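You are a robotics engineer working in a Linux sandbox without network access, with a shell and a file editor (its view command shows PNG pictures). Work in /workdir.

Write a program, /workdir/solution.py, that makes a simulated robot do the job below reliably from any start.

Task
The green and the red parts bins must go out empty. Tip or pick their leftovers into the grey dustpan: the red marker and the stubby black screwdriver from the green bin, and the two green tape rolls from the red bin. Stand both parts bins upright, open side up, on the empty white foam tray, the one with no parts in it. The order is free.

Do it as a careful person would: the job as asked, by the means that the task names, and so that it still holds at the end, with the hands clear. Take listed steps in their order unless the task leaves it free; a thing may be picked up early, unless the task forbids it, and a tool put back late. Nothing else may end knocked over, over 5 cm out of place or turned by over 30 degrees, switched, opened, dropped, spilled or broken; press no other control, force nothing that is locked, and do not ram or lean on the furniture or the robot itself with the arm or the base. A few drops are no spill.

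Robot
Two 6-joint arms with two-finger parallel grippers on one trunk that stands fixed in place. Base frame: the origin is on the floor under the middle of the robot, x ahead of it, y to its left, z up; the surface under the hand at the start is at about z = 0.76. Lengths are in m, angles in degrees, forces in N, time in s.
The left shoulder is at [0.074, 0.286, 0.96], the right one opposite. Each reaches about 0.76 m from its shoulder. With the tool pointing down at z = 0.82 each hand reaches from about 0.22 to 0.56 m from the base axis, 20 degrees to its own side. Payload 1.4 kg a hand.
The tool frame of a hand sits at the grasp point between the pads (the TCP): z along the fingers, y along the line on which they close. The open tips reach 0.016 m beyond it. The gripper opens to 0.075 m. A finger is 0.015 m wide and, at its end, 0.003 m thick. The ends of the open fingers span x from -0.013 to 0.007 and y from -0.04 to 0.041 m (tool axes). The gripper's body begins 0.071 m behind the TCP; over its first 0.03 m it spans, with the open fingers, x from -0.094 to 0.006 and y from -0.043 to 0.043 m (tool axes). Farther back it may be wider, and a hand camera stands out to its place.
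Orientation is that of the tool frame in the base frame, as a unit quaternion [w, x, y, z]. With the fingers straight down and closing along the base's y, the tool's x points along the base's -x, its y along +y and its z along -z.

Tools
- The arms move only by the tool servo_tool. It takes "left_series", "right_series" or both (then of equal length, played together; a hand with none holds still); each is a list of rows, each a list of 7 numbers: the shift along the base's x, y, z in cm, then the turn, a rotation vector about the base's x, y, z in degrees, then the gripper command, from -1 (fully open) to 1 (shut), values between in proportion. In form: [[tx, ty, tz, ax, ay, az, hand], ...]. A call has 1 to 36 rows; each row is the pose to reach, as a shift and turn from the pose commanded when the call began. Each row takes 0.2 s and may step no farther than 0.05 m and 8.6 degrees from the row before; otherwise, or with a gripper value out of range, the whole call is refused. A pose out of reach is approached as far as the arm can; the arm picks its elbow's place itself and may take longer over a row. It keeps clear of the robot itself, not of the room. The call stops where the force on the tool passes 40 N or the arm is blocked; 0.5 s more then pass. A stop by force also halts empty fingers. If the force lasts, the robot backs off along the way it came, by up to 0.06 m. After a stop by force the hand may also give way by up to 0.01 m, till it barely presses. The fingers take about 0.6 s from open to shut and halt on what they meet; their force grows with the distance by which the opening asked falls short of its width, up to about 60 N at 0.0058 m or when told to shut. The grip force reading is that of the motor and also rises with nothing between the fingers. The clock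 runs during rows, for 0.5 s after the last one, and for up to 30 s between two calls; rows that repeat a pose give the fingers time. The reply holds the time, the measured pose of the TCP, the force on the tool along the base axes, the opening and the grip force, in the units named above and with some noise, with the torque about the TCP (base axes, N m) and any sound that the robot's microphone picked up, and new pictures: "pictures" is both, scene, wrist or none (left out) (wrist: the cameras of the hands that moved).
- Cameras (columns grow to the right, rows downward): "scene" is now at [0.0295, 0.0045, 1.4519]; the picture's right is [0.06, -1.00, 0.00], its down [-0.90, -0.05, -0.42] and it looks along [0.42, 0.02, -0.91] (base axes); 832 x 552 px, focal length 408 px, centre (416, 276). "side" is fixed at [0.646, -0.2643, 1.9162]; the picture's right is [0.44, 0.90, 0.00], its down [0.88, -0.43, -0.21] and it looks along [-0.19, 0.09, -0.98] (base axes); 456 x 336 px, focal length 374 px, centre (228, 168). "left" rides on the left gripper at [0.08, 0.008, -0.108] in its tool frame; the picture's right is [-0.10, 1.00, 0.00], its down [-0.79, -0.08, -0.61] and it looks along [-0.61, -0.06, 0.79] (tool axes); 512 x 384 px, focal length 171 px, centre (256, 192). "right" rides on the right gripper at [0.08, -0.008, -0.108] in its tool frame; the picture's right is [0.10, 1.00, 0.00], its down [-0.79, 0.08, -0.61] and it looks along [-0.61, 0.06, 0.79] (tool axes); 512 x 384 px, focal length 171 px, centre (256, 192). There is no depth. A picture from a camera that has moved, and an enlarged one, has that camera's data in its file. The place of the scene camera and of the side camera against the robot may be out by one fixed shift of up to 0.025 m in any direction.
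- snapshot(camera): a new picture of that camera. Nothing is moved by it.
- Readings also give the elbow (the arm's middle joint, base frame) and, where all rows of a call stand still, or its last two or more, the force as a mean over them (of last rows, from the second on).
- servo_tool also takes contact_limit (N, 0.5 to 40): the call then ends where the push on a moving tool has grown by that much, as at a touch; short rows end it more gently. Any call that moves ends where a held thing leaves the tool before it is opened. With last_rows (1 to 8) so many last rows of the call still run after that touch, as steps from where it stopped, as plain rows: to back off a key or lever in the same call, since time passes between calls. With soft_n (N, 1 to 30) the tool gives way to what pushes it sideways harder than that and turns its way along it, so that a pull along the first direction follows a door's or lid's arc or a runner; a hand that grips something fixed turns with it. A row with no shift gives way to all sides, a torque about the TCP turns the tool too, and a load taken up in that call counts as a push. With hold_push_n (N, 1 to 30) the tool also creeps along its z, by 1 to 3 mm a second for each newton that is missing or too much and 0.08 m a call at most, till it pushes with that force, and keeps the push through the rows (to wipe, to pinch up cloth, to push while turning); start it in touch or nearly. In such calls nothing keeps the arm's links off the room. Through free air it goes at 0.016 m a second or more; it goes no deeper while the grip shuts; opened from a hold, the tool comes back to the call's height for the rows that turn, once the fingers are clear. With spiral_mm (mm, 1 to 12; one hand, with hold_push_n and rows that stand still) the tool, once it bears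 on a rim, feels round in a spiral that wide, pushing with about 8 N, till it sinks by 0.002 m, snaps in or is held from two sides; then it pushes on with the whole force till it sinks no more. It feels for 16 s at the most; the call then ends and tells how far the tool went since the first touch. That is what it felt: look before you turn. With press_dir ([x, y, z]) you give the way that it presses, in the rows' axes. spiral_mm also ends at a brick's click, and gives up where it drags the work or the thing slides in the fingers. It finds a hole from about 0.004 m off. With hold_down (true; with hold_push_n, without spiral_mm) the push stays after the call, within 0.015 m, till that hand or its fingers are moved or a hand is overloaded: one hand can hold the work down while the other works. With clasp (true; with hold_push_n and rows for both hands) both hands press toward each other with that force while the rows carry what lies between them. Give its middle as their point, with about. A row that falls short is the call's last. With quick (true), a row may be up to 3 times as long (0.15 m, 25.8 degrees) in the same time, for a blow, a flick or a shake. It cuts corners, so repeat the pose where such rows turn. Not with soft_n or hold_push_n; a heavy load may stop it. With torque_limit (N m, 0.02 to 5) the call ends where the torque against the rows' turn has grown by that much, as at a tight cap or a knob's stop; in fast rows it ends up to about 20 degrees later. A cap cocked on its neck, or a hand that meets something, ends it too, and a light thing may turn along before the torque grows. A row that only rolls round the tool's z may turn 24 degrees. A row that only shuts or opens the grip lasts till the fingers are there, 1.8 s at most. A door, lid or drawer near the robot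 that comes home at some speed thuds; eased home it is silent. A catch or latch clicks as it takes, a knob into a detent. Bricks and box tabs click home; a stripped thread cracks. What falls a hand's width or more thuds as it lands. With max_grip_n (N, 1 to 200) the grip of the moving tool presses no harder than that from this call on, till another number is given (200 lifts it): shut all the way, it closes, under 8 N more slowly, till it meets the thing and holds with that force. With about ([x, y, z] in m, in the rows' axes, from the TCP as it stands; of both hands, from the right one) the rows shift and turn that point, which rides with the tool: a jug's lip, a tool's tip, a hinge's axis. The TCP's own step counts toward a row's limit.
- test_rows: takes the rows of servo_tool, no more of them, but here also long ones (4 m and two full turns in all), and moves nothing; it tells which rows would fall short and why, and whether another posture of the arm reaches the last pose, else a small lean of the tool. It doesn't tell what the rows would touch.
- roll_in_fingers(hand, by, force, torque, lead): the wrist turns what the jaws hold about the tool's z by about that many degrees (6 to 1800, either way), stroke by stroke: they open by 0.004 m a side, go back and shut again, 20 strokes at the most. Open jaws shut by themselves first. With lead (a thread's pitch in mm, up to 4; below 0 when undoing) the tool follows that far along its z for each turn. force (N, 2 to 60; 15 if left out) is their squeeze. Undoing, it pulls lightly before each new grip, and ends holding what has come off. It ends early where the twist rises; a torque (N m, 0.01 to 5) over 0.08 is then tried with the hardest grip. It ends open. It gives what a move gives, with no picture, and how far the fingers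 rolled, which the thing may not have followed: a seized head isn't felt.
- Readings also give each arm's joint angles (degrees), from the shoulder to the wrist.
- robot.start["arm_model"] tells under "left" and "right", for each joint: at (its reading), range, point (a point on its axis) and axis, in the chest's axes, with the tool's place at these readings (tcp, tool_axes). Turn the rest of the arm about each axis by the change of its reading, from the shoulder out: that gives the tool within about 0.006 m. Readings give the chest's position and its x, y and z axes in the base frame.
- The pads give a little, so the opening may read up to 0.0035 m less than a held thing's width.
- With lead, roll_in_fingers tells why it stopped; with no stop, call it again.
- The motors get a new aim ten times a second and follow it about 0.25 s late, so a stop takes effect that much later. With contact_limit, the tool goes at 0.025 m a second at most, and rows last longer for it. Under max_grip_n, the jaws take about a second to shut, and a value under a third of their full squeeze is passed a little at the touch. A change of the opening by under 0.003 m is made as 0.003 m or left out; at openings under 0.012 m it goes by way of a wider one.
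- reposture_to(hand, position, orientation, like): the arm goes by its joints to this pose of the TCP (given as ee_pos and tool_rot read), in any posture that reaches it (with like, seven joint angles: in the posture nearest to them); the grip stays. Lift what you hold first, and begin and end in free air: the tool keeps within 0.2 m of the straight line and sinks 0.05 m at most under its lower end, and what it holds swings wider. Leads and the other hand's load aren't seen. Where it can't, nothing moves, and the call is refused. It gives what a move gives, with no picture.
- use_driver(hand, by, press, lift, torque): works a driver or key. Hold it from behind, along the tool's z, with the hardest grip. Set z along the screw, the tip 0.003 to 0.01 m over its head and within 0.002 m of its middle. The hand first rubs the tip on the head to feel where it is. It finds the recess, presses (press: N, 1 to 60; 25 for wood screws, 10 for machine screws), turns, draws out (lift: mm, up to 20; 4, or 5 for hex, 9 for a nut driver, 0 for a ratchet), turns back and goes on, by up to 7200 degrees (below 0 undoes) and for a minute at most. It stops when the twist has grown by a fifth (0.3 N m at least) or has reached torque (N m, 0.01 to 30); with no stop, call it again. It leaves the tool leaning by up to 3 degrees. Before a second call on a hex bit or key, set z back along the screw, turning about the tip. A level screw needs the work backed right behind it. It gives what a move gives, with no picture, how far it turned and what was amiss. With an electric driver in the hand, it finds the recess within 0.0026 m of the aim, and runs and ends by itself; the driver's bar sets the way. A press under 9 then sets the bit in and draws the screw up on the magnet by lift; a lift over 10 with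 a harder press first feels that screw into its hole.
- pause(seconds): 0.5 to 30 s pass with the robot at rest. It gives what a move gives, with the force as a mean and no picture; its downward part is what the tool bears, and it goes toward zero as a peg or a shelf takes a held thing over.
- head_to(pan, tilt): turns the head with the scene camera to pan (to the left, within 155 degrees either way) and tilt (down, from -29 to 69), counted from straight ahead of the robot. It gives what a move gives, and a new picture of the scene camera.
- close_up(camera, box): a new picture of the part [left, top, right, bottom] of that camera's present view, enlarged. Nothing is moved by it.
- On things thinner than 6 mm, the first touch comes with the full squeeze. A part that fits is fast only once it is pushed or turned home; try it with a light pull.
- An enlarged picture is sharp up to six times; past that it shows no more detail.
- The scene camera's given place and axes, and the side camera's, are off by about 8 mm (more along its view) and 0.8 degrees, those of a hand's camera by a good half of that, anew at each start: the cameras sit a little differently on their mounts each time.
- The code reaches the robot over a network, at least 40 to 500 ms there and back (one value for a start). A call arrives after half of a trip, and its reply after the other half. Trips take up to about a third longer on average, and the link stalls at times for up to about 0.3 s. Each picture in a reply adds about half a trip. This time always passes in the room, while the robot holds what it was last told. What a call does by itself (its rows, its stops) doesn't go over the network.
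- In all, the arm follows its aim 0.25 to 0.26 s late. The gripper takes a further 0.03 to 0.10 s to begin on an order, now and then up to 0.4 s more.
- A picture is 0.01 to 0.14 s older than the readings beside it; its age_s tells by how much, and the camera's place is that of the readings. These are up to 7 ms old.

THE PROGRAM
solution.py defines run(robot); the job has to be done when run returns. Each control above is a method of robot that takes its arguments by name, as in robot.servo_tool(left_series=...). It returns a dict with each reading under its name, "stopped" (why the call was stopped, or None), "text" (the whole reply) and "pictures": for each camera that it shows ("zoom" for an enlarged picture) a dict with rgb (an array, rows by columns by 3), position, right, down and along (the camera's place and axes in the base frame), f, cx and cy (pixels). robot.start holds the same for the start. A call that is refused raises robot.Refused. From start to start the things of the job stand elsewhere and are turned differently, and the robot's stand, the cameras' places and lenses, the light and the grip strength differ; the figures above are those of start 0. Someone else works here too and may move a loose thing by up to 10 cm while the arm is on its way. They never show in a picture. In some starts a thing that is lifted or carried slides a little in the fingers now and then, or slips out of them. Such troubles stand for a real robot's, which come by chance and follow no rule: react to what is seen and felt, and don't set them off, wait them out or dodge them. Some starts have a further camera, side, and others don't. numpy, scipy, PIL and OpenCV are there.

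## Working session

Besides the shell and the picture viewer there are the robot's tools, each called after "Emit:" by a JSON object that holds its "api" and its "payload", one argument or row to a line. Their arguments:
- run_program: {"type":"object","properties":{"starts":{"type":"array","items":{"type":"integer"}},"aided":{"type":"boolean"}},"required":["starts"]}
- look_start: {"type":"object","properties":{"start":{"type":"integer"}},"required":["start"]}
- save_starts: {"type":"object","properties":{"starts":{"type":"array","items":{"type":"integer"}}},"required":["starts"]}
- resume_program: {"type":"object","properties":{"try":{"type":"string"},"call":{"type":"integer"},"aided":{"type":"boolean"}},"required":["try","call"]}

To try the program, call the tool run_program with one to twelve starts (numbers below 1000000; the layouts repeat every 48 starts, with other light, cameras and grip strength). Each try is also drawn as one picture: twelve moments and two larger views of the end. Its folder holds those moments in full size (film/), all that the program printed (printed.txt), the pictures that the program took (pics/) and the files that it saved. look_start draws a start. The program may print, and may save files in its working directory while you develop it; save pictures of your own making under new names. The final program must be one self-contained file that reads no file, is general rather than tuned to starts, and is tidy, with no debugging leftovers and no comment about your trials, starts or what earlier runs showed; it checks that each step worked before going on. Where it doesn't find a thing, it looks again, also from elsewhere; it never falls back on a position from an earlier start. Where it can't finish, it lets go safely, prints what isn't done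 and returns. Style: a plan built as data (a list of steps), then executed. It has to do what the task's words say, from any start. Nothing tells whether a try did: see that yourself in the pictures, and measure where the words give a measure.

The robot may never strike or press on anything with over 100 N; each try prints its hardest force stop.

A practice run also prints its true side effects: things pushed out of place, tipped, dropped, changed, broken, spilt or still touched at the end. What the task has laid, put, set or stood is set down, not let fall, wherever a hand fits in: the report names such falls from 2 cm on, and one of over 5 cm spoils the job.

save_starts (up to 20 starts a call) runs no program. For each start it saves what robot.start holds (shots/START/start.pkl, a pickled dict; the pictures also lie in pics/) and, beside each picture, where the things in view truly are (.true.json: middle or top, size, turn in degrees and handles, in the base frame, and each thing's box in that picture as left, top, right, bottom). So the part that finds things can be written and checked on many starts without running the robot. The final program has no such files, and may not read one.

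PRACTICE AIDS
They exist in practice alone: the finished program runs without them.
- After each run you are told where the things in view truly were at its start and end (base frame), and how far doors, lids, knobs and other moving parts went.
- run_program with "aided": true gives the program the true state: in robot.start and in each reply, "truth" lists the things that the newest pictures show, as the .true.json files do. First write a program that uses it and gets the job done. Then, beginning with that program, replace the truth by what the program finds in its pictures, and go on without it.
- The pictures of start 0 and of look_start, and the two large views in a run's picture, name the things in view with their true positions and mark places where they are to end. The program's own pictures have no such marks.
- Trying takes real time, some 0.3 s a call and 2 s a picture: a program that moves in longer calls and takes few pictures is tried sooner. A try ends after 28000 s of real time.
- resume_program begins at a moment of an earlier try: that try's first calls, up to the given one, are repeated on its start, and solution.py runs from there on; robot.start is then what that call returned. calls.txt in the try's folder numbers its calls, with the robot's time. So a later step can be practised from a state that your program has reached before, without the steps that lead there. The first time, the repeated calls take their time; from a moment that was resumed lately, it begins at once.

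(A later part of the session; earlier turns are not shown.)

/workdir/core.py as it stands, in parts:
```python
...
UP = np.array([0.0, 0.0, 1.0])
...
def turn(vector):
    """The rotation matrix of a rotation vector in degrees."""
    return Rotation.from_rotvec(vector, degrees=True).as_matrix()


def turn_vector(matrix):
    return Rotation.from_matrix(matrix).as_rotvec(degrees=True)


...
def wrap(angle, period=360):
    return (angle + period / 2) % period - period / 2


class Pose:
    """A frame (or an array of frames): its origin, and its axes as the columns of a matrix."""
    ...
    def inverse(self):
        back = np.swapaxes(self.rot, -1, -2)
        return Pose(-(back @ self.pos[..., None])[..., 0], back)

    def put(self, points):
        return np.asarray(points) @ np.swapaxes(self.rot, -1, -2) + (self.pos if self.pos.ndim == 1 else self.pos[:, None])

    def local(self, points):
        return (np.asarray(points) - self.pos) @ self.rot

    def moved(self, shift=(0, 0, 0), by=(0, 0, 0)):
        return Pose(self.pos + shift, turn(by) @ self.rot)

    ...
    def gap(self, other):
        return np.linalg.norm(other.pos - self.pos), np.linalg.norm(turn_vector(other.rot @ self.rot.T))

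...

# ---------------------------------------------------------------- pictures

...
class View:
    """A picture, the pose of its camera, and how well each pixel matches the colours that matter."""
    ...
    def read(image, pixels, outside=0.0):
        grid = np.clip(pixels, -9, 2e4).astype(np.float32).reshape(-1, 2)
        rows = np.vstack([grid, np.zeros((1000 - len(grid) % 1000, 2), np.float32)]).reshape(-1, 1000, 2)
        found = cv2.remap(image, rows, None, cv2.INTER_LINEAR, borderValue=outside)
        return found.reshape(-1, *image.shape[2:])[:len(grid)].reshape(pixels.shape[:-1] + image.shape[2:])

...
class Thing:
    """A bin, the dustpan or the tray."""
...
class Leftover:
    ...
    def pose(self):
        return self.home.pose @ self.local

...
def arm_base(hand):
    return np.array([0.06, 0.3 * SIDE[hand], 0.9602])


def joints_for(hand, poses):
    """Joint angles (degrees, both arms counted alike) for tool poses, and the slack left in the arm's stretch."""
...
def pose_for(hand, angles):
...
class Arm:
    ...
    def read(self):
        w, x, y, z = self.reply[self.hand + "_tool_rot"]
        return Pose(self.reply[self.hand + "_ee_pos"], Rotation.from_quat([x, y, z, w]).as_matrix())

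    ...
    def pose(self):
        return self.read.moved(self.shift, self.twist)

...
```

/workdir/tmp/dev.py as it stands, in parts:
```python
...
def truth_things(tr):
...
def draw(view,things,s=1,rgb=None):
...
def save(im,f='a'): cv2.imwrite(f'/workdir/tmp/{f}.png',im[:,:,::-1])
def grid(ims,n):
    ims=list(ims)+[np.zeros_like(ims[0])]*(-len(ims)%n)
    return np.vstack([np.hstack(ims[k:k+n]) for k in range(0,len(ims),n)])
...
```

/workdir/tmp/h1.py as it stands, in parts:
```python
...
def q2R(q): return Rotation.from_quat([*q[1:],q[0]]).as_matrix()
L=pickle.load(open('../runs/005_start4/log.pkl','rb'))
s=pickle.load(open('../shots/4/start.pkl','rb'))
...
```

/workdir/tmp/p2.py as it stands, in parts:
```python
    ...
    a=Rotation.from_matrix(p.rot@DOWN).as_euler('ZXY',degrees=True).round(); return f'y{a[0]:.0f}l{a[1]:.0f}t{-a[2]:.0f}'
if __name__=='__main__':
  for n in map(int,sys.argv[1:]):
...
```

Emit:
{"api": "run_program", "payload": {
  "starts": [4],
  "aided": true
}}

```text
start 4: the program ran to its end; ended at 786 s after 245 calls; force stops 0; side effects: insulating tape on the floor; picture: runs/008_start4/film.png
truly, at the start (base frame, m): stubby screwdriver middle [0.395, -0.12, 0.78], turned -90.0 degrees; dustpan middle [0.432, 0.312, 0.792], turned 0.0 degrees; marker pen middle [0.48, -0.12, 0.773], turned 0.0 degrees; insulating tape middle [0.559, 0.077, 0.773], turned 91.0 degrees; insulating tape middle [0.459, 0.076, 0.773], turned 91.0 degrees; green parts bin middle [0.46, -0.12, 0.822], turned -90.0 degrees; side base tray top [0.51, -0.42, 0.78], turned -90.0 degrees; red reject bin middle [0.509, 0.077, 0.822], turned 91.0 degrees; side base tray middle [0.51, -0.42, 0.774], turned -90.0 degrees
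truly, at the end (base frame, m): stubby screwdriver middle [0.448, -0.346, 0.8], turned -90.0 degrees; dustpan middle [0.433, 0.312, 0.792], turned 0.0 degrees; marker pen middle [0.533, -0.346, 0.792], turned 0.0 degrees; insulating tape middle [0.453, 0.361, 0.773], turned 90.0 degrees; insulating tape middle [0.201, 0.526, 0.009], turned 57.0 degrees; green parts bin middle [0.513, -0.346, 0.842], turned -90.0 degrees; side base tray top [0.51, -0.42, 0.779], turned -90.0 degrees; red reject bin middle [0.485, -0.528, 0.842], turned 93.0 degrees; side base tray middle [0.51, -0.42, 0.774], turned -90.0 degrees
truly, parts that move: tester's power switch turns from -12 (shut) to 12 (open) degrees: -12 at the start, -12 to -12 on the way, -12 at the end; green test button slides from 0 (shut) to 3 (open) mm: -0 at the start, -0 to -0 on the way, -0 at the end; screwdriver trigger turns from 0 (shut) to 5 (open) degrees: -0 at the start, -0 to -0 on the way, -0 at the end; screwdriver bit turns from 0 (shut) to 360 (open) degrees: -0 at the start, -0 to -0 on the way, -0 at the end
 s0.68 v1.0 | dus/sc 0.143,0.064,-77 s0.69 v1.0 | dus/sc 0.143,-0.025,-78 s0.52 v1.0 |
step: the marker into the dustpan
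  [209] look tra 0.92/12 red 1.00/37 gre 1.00/125 dus 0.94/17 d [-1.  -1.1  0.3] [-0.1  0.1 -0.1]
      gre/ma -0.0261,-0.0023,-180 s0.82 v1.0 |
   pick marker 1.7 0.046
   settle [-0.0003 -0.0013  0.0024] 0.1
   lower stopped in row 1 (left hand): the force on the tool changed by as much as was asked; the commanded pose now lies on the row's line, as far along as the tool got [-0.0002 -0.0005  0.1135] [-0.7, 0.7, -0.8]
trouble: the hand met something on its way down
  [219] survey tra 0.97/69 red 0.86/97 gre 0.98/82 dus 0.91/133 | tra 0.522,-0.432,-0 red 0.499,-0.539,1 gre 0.472,-0.127,-180 dus 0.441,0.303,-0 edge 0.330
      gre/ma -0.024,-0.000,179 s0.94 v1.0 | gre/sc 0.067,0.006,84 s0.78 v1.0 | dus/ta 0.022,0.049,0 s0.84 v1.0 | dus/sc 0.132,-0.075,103 s0.68 v1.0 | dus/sc 0.143,0.064,-76 s0.67 v1.0 | dus/sc 0.143,-0.026,78 s0.54 v1.0 |
step: the green bin onto the tray
   carry green bin 0.5 right [ 0.    -0.073  0.105] 0.03 [ 0.5224 -0.3581  0.78  ] 179.9797642471952
  [222] look tra 1.00/25 red 1.00/17 gre 0.98/97 dus 0.98/86 d [  4.9 -17.3   6.5] [-3.4 -0.3 -0.2]
   settle [-0.0012 -0.0004 -0.0009] 0.5
  [226] look tra 0.96/24 red 1.00/4 gre 1.00/94 dus 0.95/101 d [-0.9 -1.1 -1.4] [-0.2 -0.2 -0.1]
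   settle [-0.0015  0.     -0.0009] 0.3
   lower None [ 0.0001 -0.0003  0.0025] [1.1, 1.3, 1.9]
   width 0.0029
  [234] look tra 0.92/13 gre 0.99/72 dus 0.95/102 d [-1.7  1.2  0.4] [-0.1  0.2 -0.1]
      held [ 0.4672 -0.1226  0.7762] yaw -179.9 tilt 2.0 grip [ 0.0006 -0.0726  0.109 ]
  [236] look tra 0.95/37 red 0.39/18 gre 1.00/72 dus 0.94/17 d [-0.8  2.1  2.4] [2.  1.  0.4]
      held [ 0.5147 -0.3462  0.803 ] yaw -179.5 tilt 4.0 grip [ 0.0006 -0.0722  0.1089]
  [238] look tra 1.00/40 red 0.71/24 gre 0.96/73 dus 1.00/2 d [-0.5 -1.9  0. ] [-0.   0.2 -0.3]
      held [ 0.5226 -0.3569  0.7928] yaw -179.6 tilt 1.1 grip [ 0.0012 -0.0725  0.1106]
   settle [ 0.0004 -0.0001  0.0014] 0.3
   lower None [-0.0011 -0.0013  0.0037] [7.0, 1.0, 0.3]
  [245] survey tra 1.00/73 red 0.86/76 gre 0.94/85 dus 0.92/131 | tra 0.523,-0.429,0 red 0.498,-0.537,2 gre 0.528,-0.355,-180 dus 0.441,0.303,-0 edge 0.330
      gre/ma -0.023,-0.000,180 s0.88 v1.0 | gre/sc 0.070,0.008,92 s0.61 v0.6 | dus/ta 0.022,0.049,0 s0.84 v1.0 | dus/sc 0.132,-0.075,103 s0.68 v1.0 | dus/sc 0.143,0.066,-76 s0.67 v1.0 | dus/sc 0.143,-0.026,78 s0.54 v1.0 |
END calls 245 pics 53 cpu 104
```

```bash
cd /workdir; cat $(ls -d runs/* | tail -1)/printed.txt | cut -c1-260 | head -150
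```

```text
   search tray 0.8
   search red bin 0.84
   search green bin 0.88
   search dustpan 0.78
  [4] survey tra 0.98/101 red 0.87/90 gre 0.95/84 dus 0.85/136 | tra 0.520,-0.428,0 red 0.519,0.067,1 gre 0.468,-0.126,-180 dus 0.439,0.300,-0 edge 0.330
      red/ta 0.046,-0.000,0 s0.83 v1.0 | red/ta -0.049,0.002,0 s0.66 v0.4 | gre/ma -0.024,0.001,179 s0.94 v1.0 | gre/sc 0.066,0.007,84 s0.78 v1.0 | dus/sc 0.141,0.065,-76 s0.68 v1.0 | dus/sc 0.142,-0.067,79 s0.65 v1.0 | dus/sc 0.142,-0.017,-78 s0.54 v1.0 |
step: the first tape roll into the dustpan
   carry red bin 0.1 left [0.    0.073 0.105] 0.03 [0.44 0.07 0.76] 1.4169324557684864
  [7] look red 1.00/109 gre 1.00/34 dus 0.84/74 d [  7.2 -15.5   6.2] [-3.8 -3.4  3.8]
   settle [-0.0004  0.0001  0.0002] 0.5
  [11] look red 0.87/149 gre 1.00/29 dus 0.86/84 d [ 0.8 -0.3 -1.9] [ 0.3 -0.3  0.4]
   settle [-0.0001 -0.0002  0.0001] 0.3
   lower stopped in row 2 (left hand): the force on the tool changed by as much as was asked; the commanded pose now lies on the row's line, as far along as the tool got [0.     0.0001 0.0441] [0.5, -0.1, -0.4]
trouble: the fingers came down on the red bin
  [18] survey tra 0.97/101 red 0.89/90 gre 0.95/84 dus 0.87/136 | tra 0.520,-0.428,0 red 0.519,0.067,1 gre 0.468,-0.126,-180 dus 0.438,0.300,-0 edge 0.330
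      red/ta 0.046,-0.000,0 s0.82 v1.0 | red/ta -0.049,0.001,0 s0.66 v0.4 | gre/ma -0.024,0.001,179 s0.94 v1.0 | gre/sc 0.066,0.006,84 s0.78 v1.0 | dus/sc 0.141,0.065,-77 s0.68 v1.0 | dus/sc 0.142,-0.066,79 s0.65 v1.0 | dus/sc 0.142,-0.016,-77 s0.52 v1.0 |
step: the first tape roll into the dustpan
   carry red bin 0.1 left [0.    0.073 0.105] 0.03 [0.44 0.07 0.76] 1.3460291135703866
  [21] look red 0.95/146 gre 1.00/31 dus 0.95/86 d [ 1.2  1.2 -0.3] [-0.   0.1  0.1]
   settle [ 0.0018 -0.0003  0.0048] 0.7
  [26] look red 0.89/148 gre 1.00/30 dus 0.93/85 d [-0.3 -0.   0.6] [ 0.1  0.1 -0.1]
   settle [ 0.0001 -0.0004  0.0015] 0.3
   lower None [ 0.0004 -0.0016  0.0001] [6.3, -1.5, 2.0]
   width 0.0029
  [32] look red 0.95/85 gre 1.00/25 dus 0.84/164 d [-2.2  0.6  5.1] [-0.4  0.6  0.2]
      held [0.4499 0.0695 0.7643] yaw 4.9 tilt 0.2 grip [-0.0007  0.0733  0.1059]
   lower None [ 0.0045 -0.0059  0.008 ] [7.5, -2.7, 1.2]
  [37] survey tra 0.98/101 red 0.87/86 gre 0.98/85 dus 0.84/133 | tra 0.520,-0.428,0 red 0.451,0.061,1 gre 0.468,-0.126,-180 dus 0.439,0.301,0 edge 0.330
      red/ta 0.047,-0.000,0 s0.84 v1.0 | red/ta -0.049,0.002,0 s0.77 v0.6 | gre/ma -0.025,0.001,179 s0.94 v1.0 | gre/sc 0.066,0.007,84 s0.78 v1.0 | dus/sc 0.142,0.064,-77 s0.69 v1.0 | dus/sc 0.142,-0.068,78 s0.68 v1.0 | dus/sc 0.142,-0.021,-78 s0.54 v1.0 |
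step: the first tape roll into the dustpan
  [40] look tra 1.00/12 red 0.99/105 gre 1.00/45 dus 0.94/34 d [-1.3 -4.7 -2.8] [-0.2 -0.1 -0.3]
      red/ta 0.0513,0.0004,0 s0.89 v1.0 | red/ta -0.0460,0.0003,0 s0.88 v0.5 |
   pick tape 1.3 0.075
   settle [0.0006 0.0002 0.0005] 0.3
   lower stopped in row 3 (left hand): the force on the tool changed by as much as was asked; the commanded pose now lies on the row's line, as far along as the tool got [-0.0001  0.0011  0.103 ] [-1.1, 0.8, -1.0]
   lower stopped in row 3 (left hand): the force on the tool changed by as much as was asked; the commanded pose now lies on the row's line, as far along as the tool got [-0.0001  0.0007  0.0994] [-3.4, 2.2, -2.0]
trouble: the hand met something on its way down
  [48] survey tra 0.98/101 red 0.87/86 gre 0.98/85 dus 0.81/133 | tra 0.521,-0.428,0 red 0.451,0.061,1 gre 0.469,-0.126,-180 dus 0.439,0.301,-0 edge 0.330
      red/ta 0.047,-0.000,0 s0.83 v1.0 | red/ta -0.049,0.002,0 s0.76 v0.6 | gre/ma -0.024,0.001,179 s0.94 v1.0 | gre/sc 0.066,0.007,84 s0.78 v1.0 | dus/sc 0.142,0.063,-77 s0.68 v1.0 | dus/sc 0.142,-0.076,78 s0.66 v1.0 | dus/sc 0.142,-0.021,-78 s0.54 v1.0 |
step: the first tape roll into the dustpan
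  [51] look tra 1.00/10 red 0.99/104 gre 1.00/45 dus 0.97/36 d [ 0.3  1.  -0.3] [ 0.1 -0.1  0. ]
      red/ta 0.0509,0.0004,0 s0.88 v1.0 | red/ta -0.0463,0.0003,0 s0.88 v0.5 |
   pick tape 1.2 0.075
   settle [-0.0003  0.0004  0.0027] 0.3
   lower None [ 0.0006 -0.0008  0.0029] [-1.0, 0.2, 2.2]
  [57] look red 1.00/75 d [0.3 0.  2.2] [-0.1 -0.8 -0.2]
      red/ta -0.0451,0.0008,0 s0.89 v0.7 | red/ta 0.0528,0.0005,0 s0.86 v1.0 |
   settle [-0.0005 -0.0005 -0.001 ] 0.4
   lower None [ 0.     -0.0009  0.0014] [1.0, -0.5, 2.1]
   width 0.0612
   drop tape 1.1 [0.02  0.05  0.003] 0.0
  [63] look red 0.87/52 gre 1.00/7 dus 0.95/196 d [-3.4 12.   2.3] [ 2.7 -0.9  0.4]
   drop tape 1.1 [0.02  0.05  0.003] 0.0
   settle [-0.0003 -0.0008 -0.0004] 0.3
  [66] look red 1.00/47 gre 0.00/2 dus 0.86/242 d [-0.4  1.5  1.1] [0.2 0.1 0.4]
   settle [-0.0014 -0.0005 -0.0002] 0.3
   lower None [0.0013 0.0001 0.0045] [-1.4, -0.2, 4.4]
  [72] survey tra 0.97/102 red 0.88/86 gre 0.95/85 dus 0.83/134 | tra 0.521,-0.428,0 red 0.451,0.061,1 gre 0.469,-0.126,-180 dus 0.439,0.301,0 edge 0.330
      red/ta -0.049,0.002,0 s0.76 v0.6 | gre/ma -0.024,0.001,179 s0.94 v1.0 | gre/sc 0.067,0.007,84 s0.78 v1.0 | dus/ta 0.022,0.049,0 s0.84 v1.0 | dus/sc 0.142,0.064,-77 s0.68 v1.0 | dus/sc 0.143,-0.068,78 s0.67 v1.0 | dus/sc 0.142,-0.019,-77 s0.51 v1.0 |
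step: the second tape roll into the dustpan
  [75] look tra 1.00/31 red 1.00/114 gre 0.94/72 dus 0.84/86 d [  1.8 -12.9  -8.3] [-1.7  1.3 -0.1]
      red/ta -0.0506,0.0002,0 s0.83 v1.0 |
   pick tape 0.9 0.075
   settle [ 0.0009 -0.0001  0.001 ] 0.4
  [80] look tra 1.00/30 red 0.89/111 gre 0.94/70 dus 0.88/118 d [ 0.4  0.  -0.9] [-0.2 -0.   0.1]
      red/ta -0.0508,-0.0001,0 s0.85 v1.0 |
   pick tape 0.9 0.075
   settle [ 0.0016 -0.0004 -0.    ] 0.6
   lower None [-0.0015  0.0007  0.    ] [2.0, 0.0, 2.5]
  [82] look red 0.98/238 gre 1.00/47 dus 1.00/8 d [ 0.3 -0.2  0.7] [-0.1 -0.1 -0. ]
      
   settle [-0.0005  0.0014  0.0007] 0.3
   lower None [0.0005 0.0003 0.0025] [1.2, 0.2, 3.7]
   width 0.0612
   drop tape 6.2 [ 0.075 -0.015  0.003] 0.0
  [87] look tra 1.00/3 red 0.94/81 gre 1.00/6 dus 0.85/128 d [-1.7  8.3 -1.4] [ 2.2 -1.1  0. ]
   drop tape 6.2 [ 0.075 -0.015  0.003] 0.0
   settle [ 0.0016  0.0001 -0.0005] 0.4
  [90] look red 0.82/96 dus 0.87/124 d [ 1.6 -1.5  0.3] [1.  0.8 0.2]
   settle [ 0.0011 -0.0002  0.0005] 0.4
   lower stopped in row 1 (left hand): the force on the tool changed by as much as was asked; the commanded pose now lies on the row's line, as far along as the tool got [ 0.0004 -0.0004  0.062 ] [-1.1, 0.2, -0.6]
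trouble: something is in the way in the dustpan
  [98] survey tra 0.97/102 red 0.89/87 gre 0.95/85 dus 0.85/133 | tra 0.521,-0.428,0 red 0.451,0.061,1 gre 0.469,-0.126,-180 dus 0.439,0.301,-0 edge 0.330
      gre/ma -0.024,0.001,180 s0.94 v1.0 | gre/sc 0.066,0.007,84 s0.78 v1.0 | dus/ta 0.022,0.049,0 s0.85 v1.0 | dus/sc 0.142,-0.068,78 s0.68 v1.0 | dus/sc 0.142,0.064,-76 s0.68 v1.0 | dus/sc 0.142,-0.019,-77 s0.51 v1.0 |
step: the second tape roll into the dustpan
  [99] !! ['heard: thud'] None
  [101] look red 0.99/159 gre 0.59/27 dus 1.00/17 d [ 6.6 -5.6  5.8] [-0.9 -0.6  0.3]
      
  [104] look tra 1.00/31 red 0.95/76 gre 0.97/111 dus 0.58/57 d [-6.3 -2.   3.5] [-2.9  2.  -0.9]
      gre/ma -0.0243,-0.0016,180 s0.94 v1.0 | gre/sc 0.0647,-0.0001,88 s0.85 v1.0 |
  [109] look tra 1.00/74 red 1.00/51 gre 0.99/99 dus 0.80/10 d [ 7.  -9.7  1.3] [-2.6  2.9 -1.2]
      gre/ma -0.0230,-0.0049,-180 s0.85 v0.6 | gre/sc 0.0731,-0.0100,72 s0.74 v0.8 |
trouble: cannot find the tape
  [112] survey tra 0.97/102 red 0.85/87 gre 0.94/85 dus 0.86/134 | tra 0.521,-0.428,0 red 0.451,0.061,1 gre 0.469,-0.126,-180 dus 0.439,0.301,0 edge 0.330
      gre/ma -0.024,0.001,179 s0.94 v1.0 | gre/sc 0.067,0.007,84 s0.79 v1.0 | dus/ta 0.022,0.049,0 s0.84 v1.0 | dus/sc 0.142,-0.068,78 s0.68 v1.0 | dus/sc 0.142,0.064,-77 s0.67 v1.0 | dus/sc 0.142,-0.020,-77 s0.52 v1.0 |
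step: the second tape roll into the dustpan
  [115] look red 0.99/142 dus 0.95/21 d [ 8.   2.3 -2.7] [ 2.  -1.9  1. ]
      
  [118] look tra 1.00/33 red 0.95/75 gre 0.96/112 dus 0.51/55 d [-8.8 -1.6  2.3] [-2.2  1.9 -1.1]
      gre/ma -0.0246,-0.0016,180 s0.94 v1.0 | gre/sc 0.0643,0.0004,87 s0.85 v1.0 |
  [123] look tra 0.91/66 red 0.97/35 gre 0.97/146 d [-0.1 -1.6 -1.6] [-0.3 -1.4 -0.3]
      gre/ma -0.0191,-0.0023,180 s0.95 v1.0 | gre/sc 0.0678,-0.0024,92 s0.82 v1.0 |
trouble: cannot find the tape
  [126] survey tra 0.97/102 red 0.89/87 gre 0.98/85 dus 0.85/134 | tra 0.521,-0.428,0 red 0.451,0.061,1 gre 0.469,-0.126,-180 dus 0.439,0.301,0 edge 0.330
      gre/ma -0.024,0.001,179 s0.94 v1.0 | gre/sc 0.067,0.007,84 s0.78 v1.0 | dus/ta 0.022,0.049,0 s0.85 v1.0 | dus/sc 0.142,0.064,-77 s0.68 v1.0 | dus/sc 0.142,-0.068,78 s0.67 v1.0 | dus/sc 0.142,-0.021,-77 s0.53 v1.0 |
step: the second tape roll into the dustpan
  [129] look red 0.92/144 dus 0.95/20 d [ 7.2  1.2 -2.7] [ 2.  -2.3  0.8]
      
  [132] look tra 1.00/33 red 0.95/75 gre 0.97/113 dus 0.48/54 d [-7.7 -1.3  2.9] [-2.   2.3 -0.8]
      gre/ma -0.0248,-0.0012,180 s0.94 v1.0 | gre/sc 0.0641,-0.0002,87 s0.86 v1.0 |
trouble: cannot find the tape
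  [135] survey tra 0.97/102 red 0.87/87 gre 0.95/85 dus 0.80/133 | tra 0.521,-0.428,0 red 0.451,0.062,1 gre 0.469,-0.126,-180 dus 0.439,0.302,-0 edge 0.330
      gre/ma -0.024,0.001,179 s0.95 v1.0 | gre/sc 0.066,0.007,84 s0.78 v1.0 | dus/ta 0.022,0.048,0 s0.84 v1.0 | dus/sc 0.143,-0.068,78 s0.68 v1.0 | dus/sc 0.142,0.064,-77 s0.67 v1.0 | dus/sc 0.142,-0.019,-77 s0.52 v1.0 |
step: the red bin onto the tray
   carry red bin 1.7 right [ 0.    -0.073  0.105] 0.018 [ 0.4928 -0.5224  0.78  ] 0.03274721026091558
  [138] look tra 0.88/16 red 0.93/110 gre 0.93/92 dus 1.00/18 d [ 3.8 -3.6 -4.7] [-0.5 -0.1 -0.7]
   settle [-0.0001  0.0003  0.0009] 0.1
  [142] look tra 1.00/12 red 0.92/111 gre 0.94/87 dus 1.00/15 d [-1.2 -1.6 -0.7] [-0.1 -0.2  0. ]
   settle [ 0.0007 -0.0011  0.0002] 0.2
   lower None [-0.0018 -0.0004  0.0015] [1.2, 0.0, 3.0]
   width 0.0029
  [146] look tra 1.00/4 red 0.95/82 gre 0.87/85 d [ 0.6 -1.6 -0.3] [ 0.  -0.2 -0. ]
      held [0.4349 0.0481 0.7699] yaw 0.3 tilt 4.5 grip [-0.0007 -0.0733  0.1053]
  [148] look tra 1.00/26 red 0.95/84 gre 1.00/87 d [-3.6  5.3  1.4] [-0.3  0.2  0.5]
      held [0.4446 0.0627 0.9033] yaw 0.3 tilt 2.6 grip [-0.0001 -0.0747  0.1048]
  [151] look tra 1.00/39 red 0.78/82 d [-0.7 15.4 -3.7] [3.9 0.8 0.6]
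      held [ 0.4922 -0.4962  0.8105] yaw -0.5 tilt 4.9 grip [-0.0003 -0.0759  0.1065]
  [153] look tra 1.00/36 red 0.81/83 d [0.1 0.6 0.1] [ 0.1 -0.1 -0.2]
      held [ 0.4952 -0.5188  0.8036] yaw 0.2 tilt 0.7 grip [-0.0002 -0.077   0.105 ]
   settle [ 0.0008 -0.0001  0.0036] 0.2
   lower stopped in row 2 (right hand): the force on the tool changed by as much as was asked; the commanded pose now lies on the row's line, as far along as the tool got [-0.0041 -0.0028  0.014 ] [-3.2, 2.9, -3.7]
   lower stopped in row 2 (right hand): the force on the tool changed by as much as was asked; the commanded pose now lies on the row's line, as far along as the tool got [-0.0058 -0.0052  0.0089] [0.0, -0.2, -2.5]
   lower stopped in row 2 (right hand): the force on the tool changed by as much as was asked; the commanded pose now lies on the row's line, as far along as the tool got [-0.0039 -0.008   0.0064] [-3.7, 3.8, -3.4]
  [165] survey tra 0.96/69 red 0.85/97 gre 0.98/83 dus 0.92/131 | tra 0.521,-0.430,-0 red 0.498,-0.537,1 gre 0.470,-0.127,-180 dus 0.440,0.302,-0 edge 0.330
      gre/ma -0.024,-0.000,179 s0.94 v1.0 | gre/sc 0.067,0.006,85 s0.78 v1.0 | dus/ta 0.022,0.048,0 s0.84 v1.0 | dus/sc 0.143,-0.069,79 s0.69 v1.0 | dus/sc 0.142,0.064,-76 s0.68 v1.0 | dus/sc 0.142,-0.020,-78 s0.51 v1.0 |
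step: the marker into the dustpan
  [168] look tra 0.90/10 red 1.00/37 gre 0.99/128 dus 0.94/16 d [-8.4 -0.5 -2.9] [-2.   0.3 -1.1]
      gre/ma -0.0271,-0.0021,-180 s0.82 v1.0 | gre/sc 0.0654,0.0017,80 s0.70 v0.5 |
   pick marker 1.9 0.046
   settle [-0.0009 -0.0001  0.001 ] 0.3
   lower stopped in row 3 (left hand): the force on the tool changed by as much as was asked; the commanded pose now lies on the row's line, as far along as the tool got [-0.0008 -0.0005  0.1113] [-1.0, 0.8, -1.1]
trouble: the hand met something on its way down
  [178] survey tra 0.97/69 red 0.84/98 gre 0.98/83 dus 0.92/132 | tra 0.522,-0.430,-0 red 0.498,-0.537,1 gre 0.470,-0.127,-180 dus 0.440,0.302,-0 edge 0.330
      gre/ma -0.024,-0.000,179 s0.94 v1.0 | gre/sc 0.067,0.006,85 s0.78 v1.0 | dus/ta 0.022,0.049,0 s0.84 v1.0 | dus/sc 0.132,-0.075,103 s0.68 v1.0 | dus/sc 0.142,0.066,-76 s0.68 v1.0 | dus/sc 0.143,-0.022,-78 s0.52 v1.0 |
step: the marker into the dustpan
  [182] look tra 0.92/12 red 1.00/37 gre 0.98/131 dus 1.00/24 d [ 0.3  0.2 -1.1] [-0.  -0.3 -0. ]
      gre/ma -0.0266,-0.0021,-180 s0.82 v1.0 |
   pick marker 1.7 0.046
   settle [ 0.0003 -0.0001  0.0025] 0.3
   lower stopped in row 3 (left hand): the force on the tool changed by as much as was asked; the commanded pose now lies on the row's line, as far along as the tool got [-0.0003 -0.0001  0.1089] [0.9, -0.5, 0.3]
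```

```bash
cd /workdir/tmp && cat > ev.py <<'E'
from dev import *
NAMES={'insulating tape':'tape','marker pen':'marker','stubby screwdriver':'screwdriver'}
KEY={'red bin':'red','green bin':'green','dustpan':'pan','tray':'tray'}
KIND={'red bin':('bin','red'),'green bin':('bin','green'),'dustpan':('pan','grey'),'tray':('tray','white')}
def load(run): return pickle.load(open(glob.glob(f'/workdir/runs/{run}*')[0]+'/log.pkl','rb'))
def view_of(D,v):
    x=D['log'][v['call']-1]['reply']; V=View(x['pictures'][v['hand']],v['gains']); V.pose=Pose(*v['pose'])
    V.hidden=np.unpackbits(v['hidden']).reshape(V.shape).astype(np.float32)
    T={n:Thing(n,*KIND[n],Pose(*p)) for n,p in v['things'].items()}
    return V,T,x
def show(D,calls,n=3,s=1):
    ims=[]
    for v in D['views']:
        if v['call'] in calls:
            V,T,x=view_of(D,v); im=draw(V,list(T.values()),s)
            if v['hand']=='scene': im=cv2.resize(im[130*s:400*s,200*s:760*s],(512*s,247*s)); im=np.vstack([im,np.zeros((137*s,512*s,3),'uint8')])
            cv2.putText(im,str(v['call']),(5,im.shape[0]-8),0,.7,(255,255,255),2); ims.append(im)
    save(grid(ims,n))
def errs(D):
    T0={}
    for v in D['views']:
        x=D['log'][v['call']-1]['reply']; TT=truth_things(x.get('truth',[])); T0.update(TT)
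        ref='tray' if v['hand']=='right' else 'dustpan'
        if KEY[ref] not in T0: continue
        s=''
        tl={t['name']:t.get('tilt') for t in x['truth']}
        for n,p in v['things'].items():
            if n==ref or KEY[n] not in TT: continue
            P_=Pose(*p); c=P_.put([0,0,.0625]) if 'bin' in n else P_.pos; tc=TT[KEY[n]].pose.pos+([0,0,.0625] if 'bin' in n else 0)
            e=Pose(*v['things'][ref]).local(c)-T0[KEY[ref]].pose.local(tc)
            s+=f' {n[:3]} {np.round(e*1000)} {wrap(P_.yaw-TT[KEY[n]].pose.yaw):.0f}° t{P_.tilt:.0f}/{tl.get({"red bin":"red reject bin","green bin":"green parts bin"}.get(n))}'
        print(v['call'],v['hand'],s)
if __name__=='__main__':
    D=load(sys.argv[1])
    if len(sys.argv)>2: show(D,list(map(int,sys.argv[2:])))
    else: errs(D)
E
python3 ev.py 008 | awk 'NR<8 || ($1>134 && $1<170) || $1>220'; python3 ev.py 008 51 57 63 66 80 82 151 153 168
```

```text
4 scene  tra [5. 4. 0.] 0° t0/None red [4. 2. 1.] 0° t0/0 gre [3. 6. 1.] 0° t0/0
7 left  tra [2. 5. 0.] 0° t0/None red [1. 4. 1.] -0° t0/0 gre [3. 5. 1.] 0° t0/0
11 left  tra [3. 5. 0.] 0° t0/None red [2. 4. 1.] -0° t0/0 gre [4. 4. 1.] 0° t0/0
18 scene  tra [5. 4. 0.] 0° t0/None red [4. 2. 1.] 0° t0/0 gre [3. 6. 1.] 0° t0/0
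21 left  tra [3. 5. 0.] 0° t0/None red [1. 5. 1.] -0° t0/0 gre [3. 6. 1.] 0° t0/0
26 left  tra [3. 5. 0.] 0° t0/None red [1. 5. 1.] -0° t0/0 gre [4. 5. 1.] 0° t0/0
32 left  tra [-0.  4.  0.] 0° t0/None red [ 0.  4. -4.] 1° t1/1 gre [2. 3. 1.] 0° t0/0
135 scene  tra [5. 2. 0.] 0° t0/None red [5. 1. 0.] 1° t0/0 gre [3. 4. 1.] 0° t0/0
138 right  red [-3. -1.  0.] 0° t0/0 gre [-3.  1.  0.] -0° t0/0 dus [-4.  1.  0.] 0° t0/None
142 right  red [-5. -1.  0.] 0° t0/0 gre [-2. -0.  0.] 0° t0/0 dus [-3.  3.  0.] 0° t0/None
146 right  red [-5.  1.  1.] -1° t5/4 gre [-3.  0.  0.] -0° t0/0 dus [-3.  3.  0.] 0° t0/None
148 right  red [-2. -3.  1.] -1° t2/1 gre [-1. -1.  0.] -0° t0/0 dus [-2.  3.  0.] 0° t0/None
151 right  red [ -8. -13.  -7.] -2° t1/7 gre [-1.  1.  0.] -0° t0/0 dus [-2.  5.  0.] 0° t0/None
153 right  red [-10.   4.  -4.] -2° t1/3 gre [-1.  1.  0.] -0° t0/0 dus [-2.  5.  0.] 0° t0/None
165 scene  tra [5. 0. 0.] -0° t0/None red [7. 1. 0.] -2° t0/0 gre [3. 3. 0.] 0° t0/0
168 left  tra [ 4. -2.  0.] 0° t0/None red [ 2. -3.  0.] -2° t0/0 gre [ 3. -0.  0.] -0° t0/0
222 right  red [-2. -0.  0.] -2° t0/0 gre [-1.  4.  0.] 0° t0/0 dus [-7.  4.  0.] -0° t0/None
226 right  red [-4. -0.  0.] -2° t0/0 gre [-4.  4.  0.] -0° t0/0 dus [-10.   5.   0.] -0° t0/None
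234 right  red [-5. -0.  0.] -2° t0/0 gre [-4.  3. -1.] 0° t2/3 dus [-10.   4.   0.] -0° t0/None
236 right  red [-6.  0.  0.] -2° t0/0 gre [-3. -5. -1.] -0° t2/4 dus [-4.  5.  0.] -0° t0/None
238 right  red [-6.  0.  0.] -2° t0/0 gre [-2.  1.  1.] 1° t1/2 dus [-3.  5.  0.] -0° t0/None
245 scene  tra [5. 0. 0.] 0° t0/None red [5. 1. 0.] -1° t0/0 gre [7. 1. 0.] 0° t0/0
```

View /workdir/tmp/a.png

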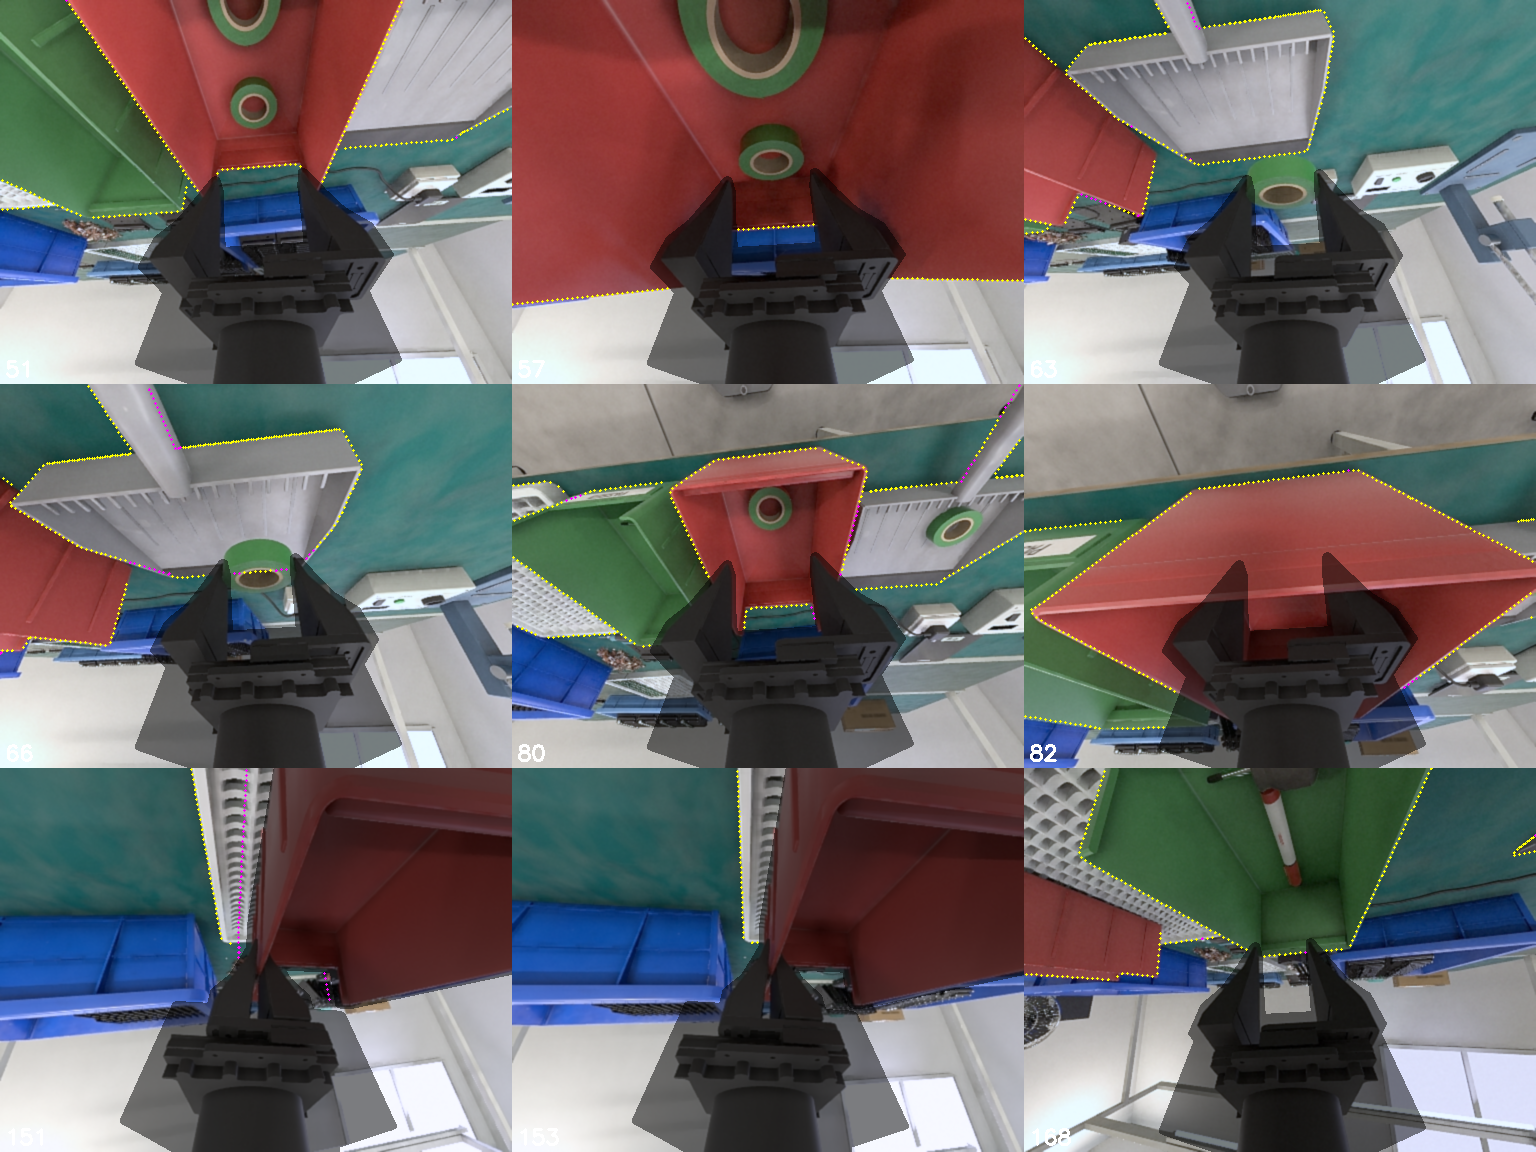

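```bash
cd /workdir/tmp && cat > b1.py <<'E'
from ev import *
def q2R(q): return Rotation.from_quat([*q[1:],q[0]]).as_matrix()
for run in sys.argv[1:]:
  D=load(run)
  for h in('left','right'):
    prev=None
    for v in D['views']:
        if v['hand']!=h: continue
        x=D['log'][v['call']-1]['reply']; read=Pose(x[h+'_ee_pos'],q2R(x[h+'_tool_rot']))
        seen=Pose(*v['pose'])@Pose(*v['mount']).inverse()
        TT=truth_things(x['truth'])
        off=np.mean([Pose(*v['things'][n]).pos-TT[KEY[n]].pose.pos for n in v['things'] if KEY[n] in TT and (n!='red bin' or h=='left')],axis=0)*[1,1,0]
        seen=seen.moved(-off)
        dq=joints_for(h,seen)[0]-joints_for(h,read)[0]
        s=''
        if prev and prev[0].gap(read)[0]>.1:
            a=read.moved(prev[1].pos-prev[0].pos,turn_vector(prev[1].rot@prev[0].rot.T)); b=pose_for(h,joints_for(h,read)[0]+prev[2])
            s='base %.1fmm %.1f°  joint %.1fmm %.1f°'%(a.gap(seen)[0]*1e3,a.gap(seen)[1],b.gap(seen)[0]*1e3,b.gap(seen)[1])
        print(h,v['call'],joints_for(h,read)[0].round(),dq.round(1),s)
        prev=(read,seen,dq)
E
python3 b1.py 008
```

```text
left 7 [-20.  44.  56.  64.   6. -20.] [-0.  -5.4  8.3 -7.  -1.1 -4.5] 
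left 11 [-19.  45.  58.  64.   7. -14.] [-0.  -5.1  8.  -7.1 -1.  -4.6] 
left 21 [-19.  45.  54.  68.   7. -15.] [ 0.2 -5.   8.  -7.1 -1.1 -4.6] 
left 26 [-19.  44.  58.  64.   7. -14.] [ 0.1 -4.8  7.4 -6.6 -1.  -4.5] 
left 32 [-22.  29.  95.  43.   8. -20.] [ 0.2 -4.2  4.3 -3.7 -1.3 -4.8] 
left 40 [-30.  44.  58.  64.  11. -24.] [-0.6 -4.8  6.9 -5.9 -0.6 -5.2] base 6.0mm 0.4°  joint 9.0mm 0.6°
left 51 [-29.  44.  56.  66.  11. -24.] [-0.6 -4.9  7.2 -6.  -0.5 -5.2] 
left 57 [-30.  46.  79.  36.  13. -23.] [-0.8 -4.5  6.7 -6.5  0.2 -5.1] base 2.2mm 0.9°  joint 4.3mm 1.0°
left 63 [ 10.  16. 100.  42.  -1.  14.] [ 1.5 -5.7  5.6 -4.7 -0.9 -3.4] base 13.2mm 2.9°  joint 17.3mm 0.6°
left 66 [  9.  24. 108.  28.  -3.  12.] [ 1.5 -5.9  6.4 -5.4 -0.6 -3.5] 
left 75 [-32.  42.  62.  76.   1. -29.] [-0.8 -5.6  7.9 -6.7 -0.2 -5.3] base 15.7mm 2.1°  joint 18.7mm 0.7°
left 80 [-32.  39.  66.  75.   3. -27.] [-0.7 -5.2  7.3 -6.4 -0.4 -5.4] 
left 82 [-32.  44.  82.  54.   3. -27.] [-0.6 -4.7  6.8 -6.6 -0.5 -5.3] base 0.8mm 0.2°  joint 2.9mm 0.2°
left 87 [-1. 53. 39. 86.  3.  3.] [  0.7  -9.9  16.6 -11.5  -0.7  -4. ] base 8.9mm 2.4°  joint 17.1mm 0.2°
left 90 [-1. 56. 51. 73.  0.  3.] [ 0.1 -6.9 11.5 -8.7  0.3 -4.6] 
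left 101 [ -22.   30.   77.   78.   -1. -107.] [-1.4 -4.5  4.8 -5.   0.8 -6.6] base 10.4mm 1.1°  joint 22.5mm 0.9°
left 104 [-39.  47.  52.  66.  -1. -94.] [-1.3 -5.6  8.5 -7.2  0.6 -5.8] base 7.6mm 3.6°  joint 10.5mm 0.8°
left 115 [ -22.   28.   81.   75.    3. -108.] [-1.1 -4.   4.  -4.5  0.1 -6.3] base 8.9mm 3.0°  joint 14.3mm 1.0°
left 118 [-39.  46.  52.  66.   0. -94.] [-1.3 -5.9  9.1 -7.6  0.4 -5.7] base 9.4mm 3.1°  joint 11.4mm 0.9°
left 129 [ -22.   29.   79.   75.    3. -108.] [-1.1 -4.7  5.1 -5.4  0.  -6.2] base 7.8mm 3.2°  joint 13.9mm 0.9°
left 132 [-39.  47.  51.  67.   1. -94.] [-1.3 -6.   9.3 -7.6  0.3 -5.7] base 8.4mm 3.2°  joint 11.9mm 0.9°
left 168 [-51.  50.  51.  49.  23. -29.] [-1.7 -6.3 10.6 -7.9  0.9 -5.8] 
left 182 [-50.  57.  39.  56.  25. -29.] [ -1.7  -8.2  14.7 -10.1   0.9  -5.7] 
left 197 [-51.  56.  39.  56.  25. -29.] [ -1.5  -8.2  14.6 -10.    0.8  -5.7] 
left 209 [-51.  56.  40.  55.  25. -29.] [ -1.7  -8.2  14.6 -10.    0.9  -5.8] 
right 109 [  6.  45.  52.  77.  24. -20.] [ 0.6  3.6 -6.9  5.8 -2.4  1.7] 
right 123 [ 30.  37.  69.  53.  -8. -63.] [ 0.7  2.7 -4.6  4.8 -2.4  1.5] 
right 138 [ 41.  32.  78.  43. -17.  35.] [ 0.   2.7 -3.9  4.9 -2.5  1.4] base 7.8mm 0.9°  joint 7.6mm 1.0°
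right 142 [ 41.  32.  81.  40. -17.  36.] [ 0.1  1.9 -2.4  4.2 -2.6  1.4] 
right 146 [ 42.  33.  84.  38. -17.  36.] [-0.1  1.7 -1.9  3.7 -2.6  1.3] 
right 148 [ 41.  34.  55.  64. -16.  36.] [ 0.6  3.  -4.6  5.4 -2.9  1.4] base 6.1mm 0.6°  joint 6.5mm 0.7°
right 151 [-39.  44.  60.  55.  25. -35.] [ 1.1 -1.7  4.2 -1.7 -1.9  1.8] base 16.8mm 4.0°  joint 8.1mm 3.0°
right 153 [-39.  46.  57.  54.  23. -37.] [ 1.1 -1.8  4.6 -1.9 -1.9  2. ] 
right 222 [ 32.  39.  62.  61. -10.  29.] [ 0.3  2.9 -4.9  5.2 -2.3  1.4] base 18.0mm 3.4°  joint 11.5mm 2.6°
right 226 [33. 39. 67. 56. -7. 30.] [ 0.3  2.  -3.1  4.2 -2.6  1.4] 
right 234 [33. 41. 70. 52. -6. 31.] [ 0.6  2.  -3.2  4.6 -2.6  1.7] 
right 236 [ 3. 33. 76. 52.  3.  3.] [ 0.6  1.4 -2.6  3.7 -1.8  1.4] base 5.7mm 2.3°  joint 3.1mm 1.2°
right 238 [ 3. 33. 79. 48.  0.  2.] [ 0.1  1.3 -2.4  3.9 -1.7  1.2] 
```

```bash
cd /workdir/tmp && python3 - <<'E'
s=open('b1.py').read()
s=s.replace("s='base %.1fmm","""az=lambda p:np.degrees(np.arctan2(*(p.pos-arm_base(h))[1::-1])); R=turn(UP*(az(read)-az(prev[0])))
            c=read.moved(R@(prev[1].pos-prev[0].pos),R@turn_vector(prev[1].rot@prev[0].rot.T))
            d=read.moved(R@(prev[1].pos+off-prev[0].pos)-off,R@turn_vector(prev[1].rot@prev[0].rot.T))
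            s='swing %.1f/%.1fmm %.1f° '%(c.gap(seen)[0]*1e3,d.gap(seen)[0]*1e3,c.gap(seen)[1])
            s+='base %.1fmm""").replace("dq.round(1),s)","((seen.pos-read.pos)*1e3).round(),s) if s else 0")
open('b1.py','w').write(s)
E
python3 b1.py 008
```

```text
left 40 [-30.  44.  58.  64.  11. -24.] [ -4. -10.   7.] swing 6.2/5.3mm 0.7° base 6.0mm 0.4°  joint 9.0mm 0.6°
left 57 [-30.  46.  79.  36.  13. -23.] [-3. -9.  9.] swing 2.2/2.2mm 0.8° base 2.2mm 0.9°  joint 4.3mm 1.0°
left 63 [ 10.  16. 100.  42.  -1.  14.] [-7.  3. 11.] swing 16.2/14.5mm 0.9° base 13.2mm 2.9°  joint 17.3mm 0.6°
left 75 [-32.  42.  62.  76.   1. -29.] [-5. -8.  4.] swing 19.0/16.6mm 1.6° base 15.7mm 2.1°  joint 18.7mm 0.7°
left 82 [-32.  44.  82.  54.   3. -27.] [-4. -8.  4.] swing 0.8/0.8mm 0.2° base 0.8mm 0.2°  joint 2.9mm 0.2°
left 87 [-1. 53. 39. 86.  3.  3.] [-6.  0.  2.] swing 12.0/11.3mm 0.5° base 8.9mm 2.4°  joint 17.1mm 0.2°
left 101 [ -22.   30.   77.   78.   -1. -107.] [ 2. -7.  8.] swing 11.8/13.9mm 1.5° base 10.4mm 1.1°  joint 22.5mm 0.9°
left 104 [-39.  47.  52.  66.  -1. -94.] [-4. -9. 12.] swing 5.9/4.0mm 2.5° base 7.6mm 3.6°  joint 10.5mm 0.8°
left 115 [ -22.   28.   81.   75.    3. -108.] [ 4. -7.  9.] swing 6.7/4.3mm 1.9° base 8.9mm 3.0°  joint 14.3mm 1.0°
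left 118 [-39.  46.  52.  66.   0. -94.] [-5. -9. 11.] swing 7.1/4.7mm 1.9° base 9.4mm 3.1°  joint 11.4mm 0.9°
left 129 [ -22.   29.   79.   75.    3. -108.] [ 2. -8.  9.] swing 5.7/3.6mm 1.9° base 7.8mm 3.2°  joint 13.9mm 0.9°
left 132 [-39.  47.  51.  67.   1. -94.] [-5. -9. 12.] swing 6.3/4.1mm 1.9° base 8.4mm 3.2°  joint 11.9mm 0.9°
right 138 [ 41.  32.  78.  43. -17.  35.] [ 1. -7. -5.] swing 7.3/9.0mm 1.0° base 7.8mm 0.9°  joint 7.6mm 1.0°
right 148 [ 41.  34.  55.  64. -16.  36.] [-3. -5. -4.] swing 6.1/6.1mm 0.6° base 6.1mm 0.6°  joint 6.5mm 0.7°
right 151 [-39.  44.  60.  55.  25. -35.] [-5. 11. -8.] swing 10.4/22.0mm 2.1° base 16.8mm 4.0°  joint 8.1mm 3.0°
right 222 [ 32.  39.  62.  61. -10.  29.] [-1. -5. -2.] swing 14.0/24.5mm 1.6° base 18.0mm 3.4°  joint 11.5mm 2.6°
right 236 [ 3. 33. 76. 52.  3.  3.] [-5.  0. -0.] swing 3.6/11.2mm 1.1° base 5.7mm 2.3°  joint 3.1mm 1.2°
```

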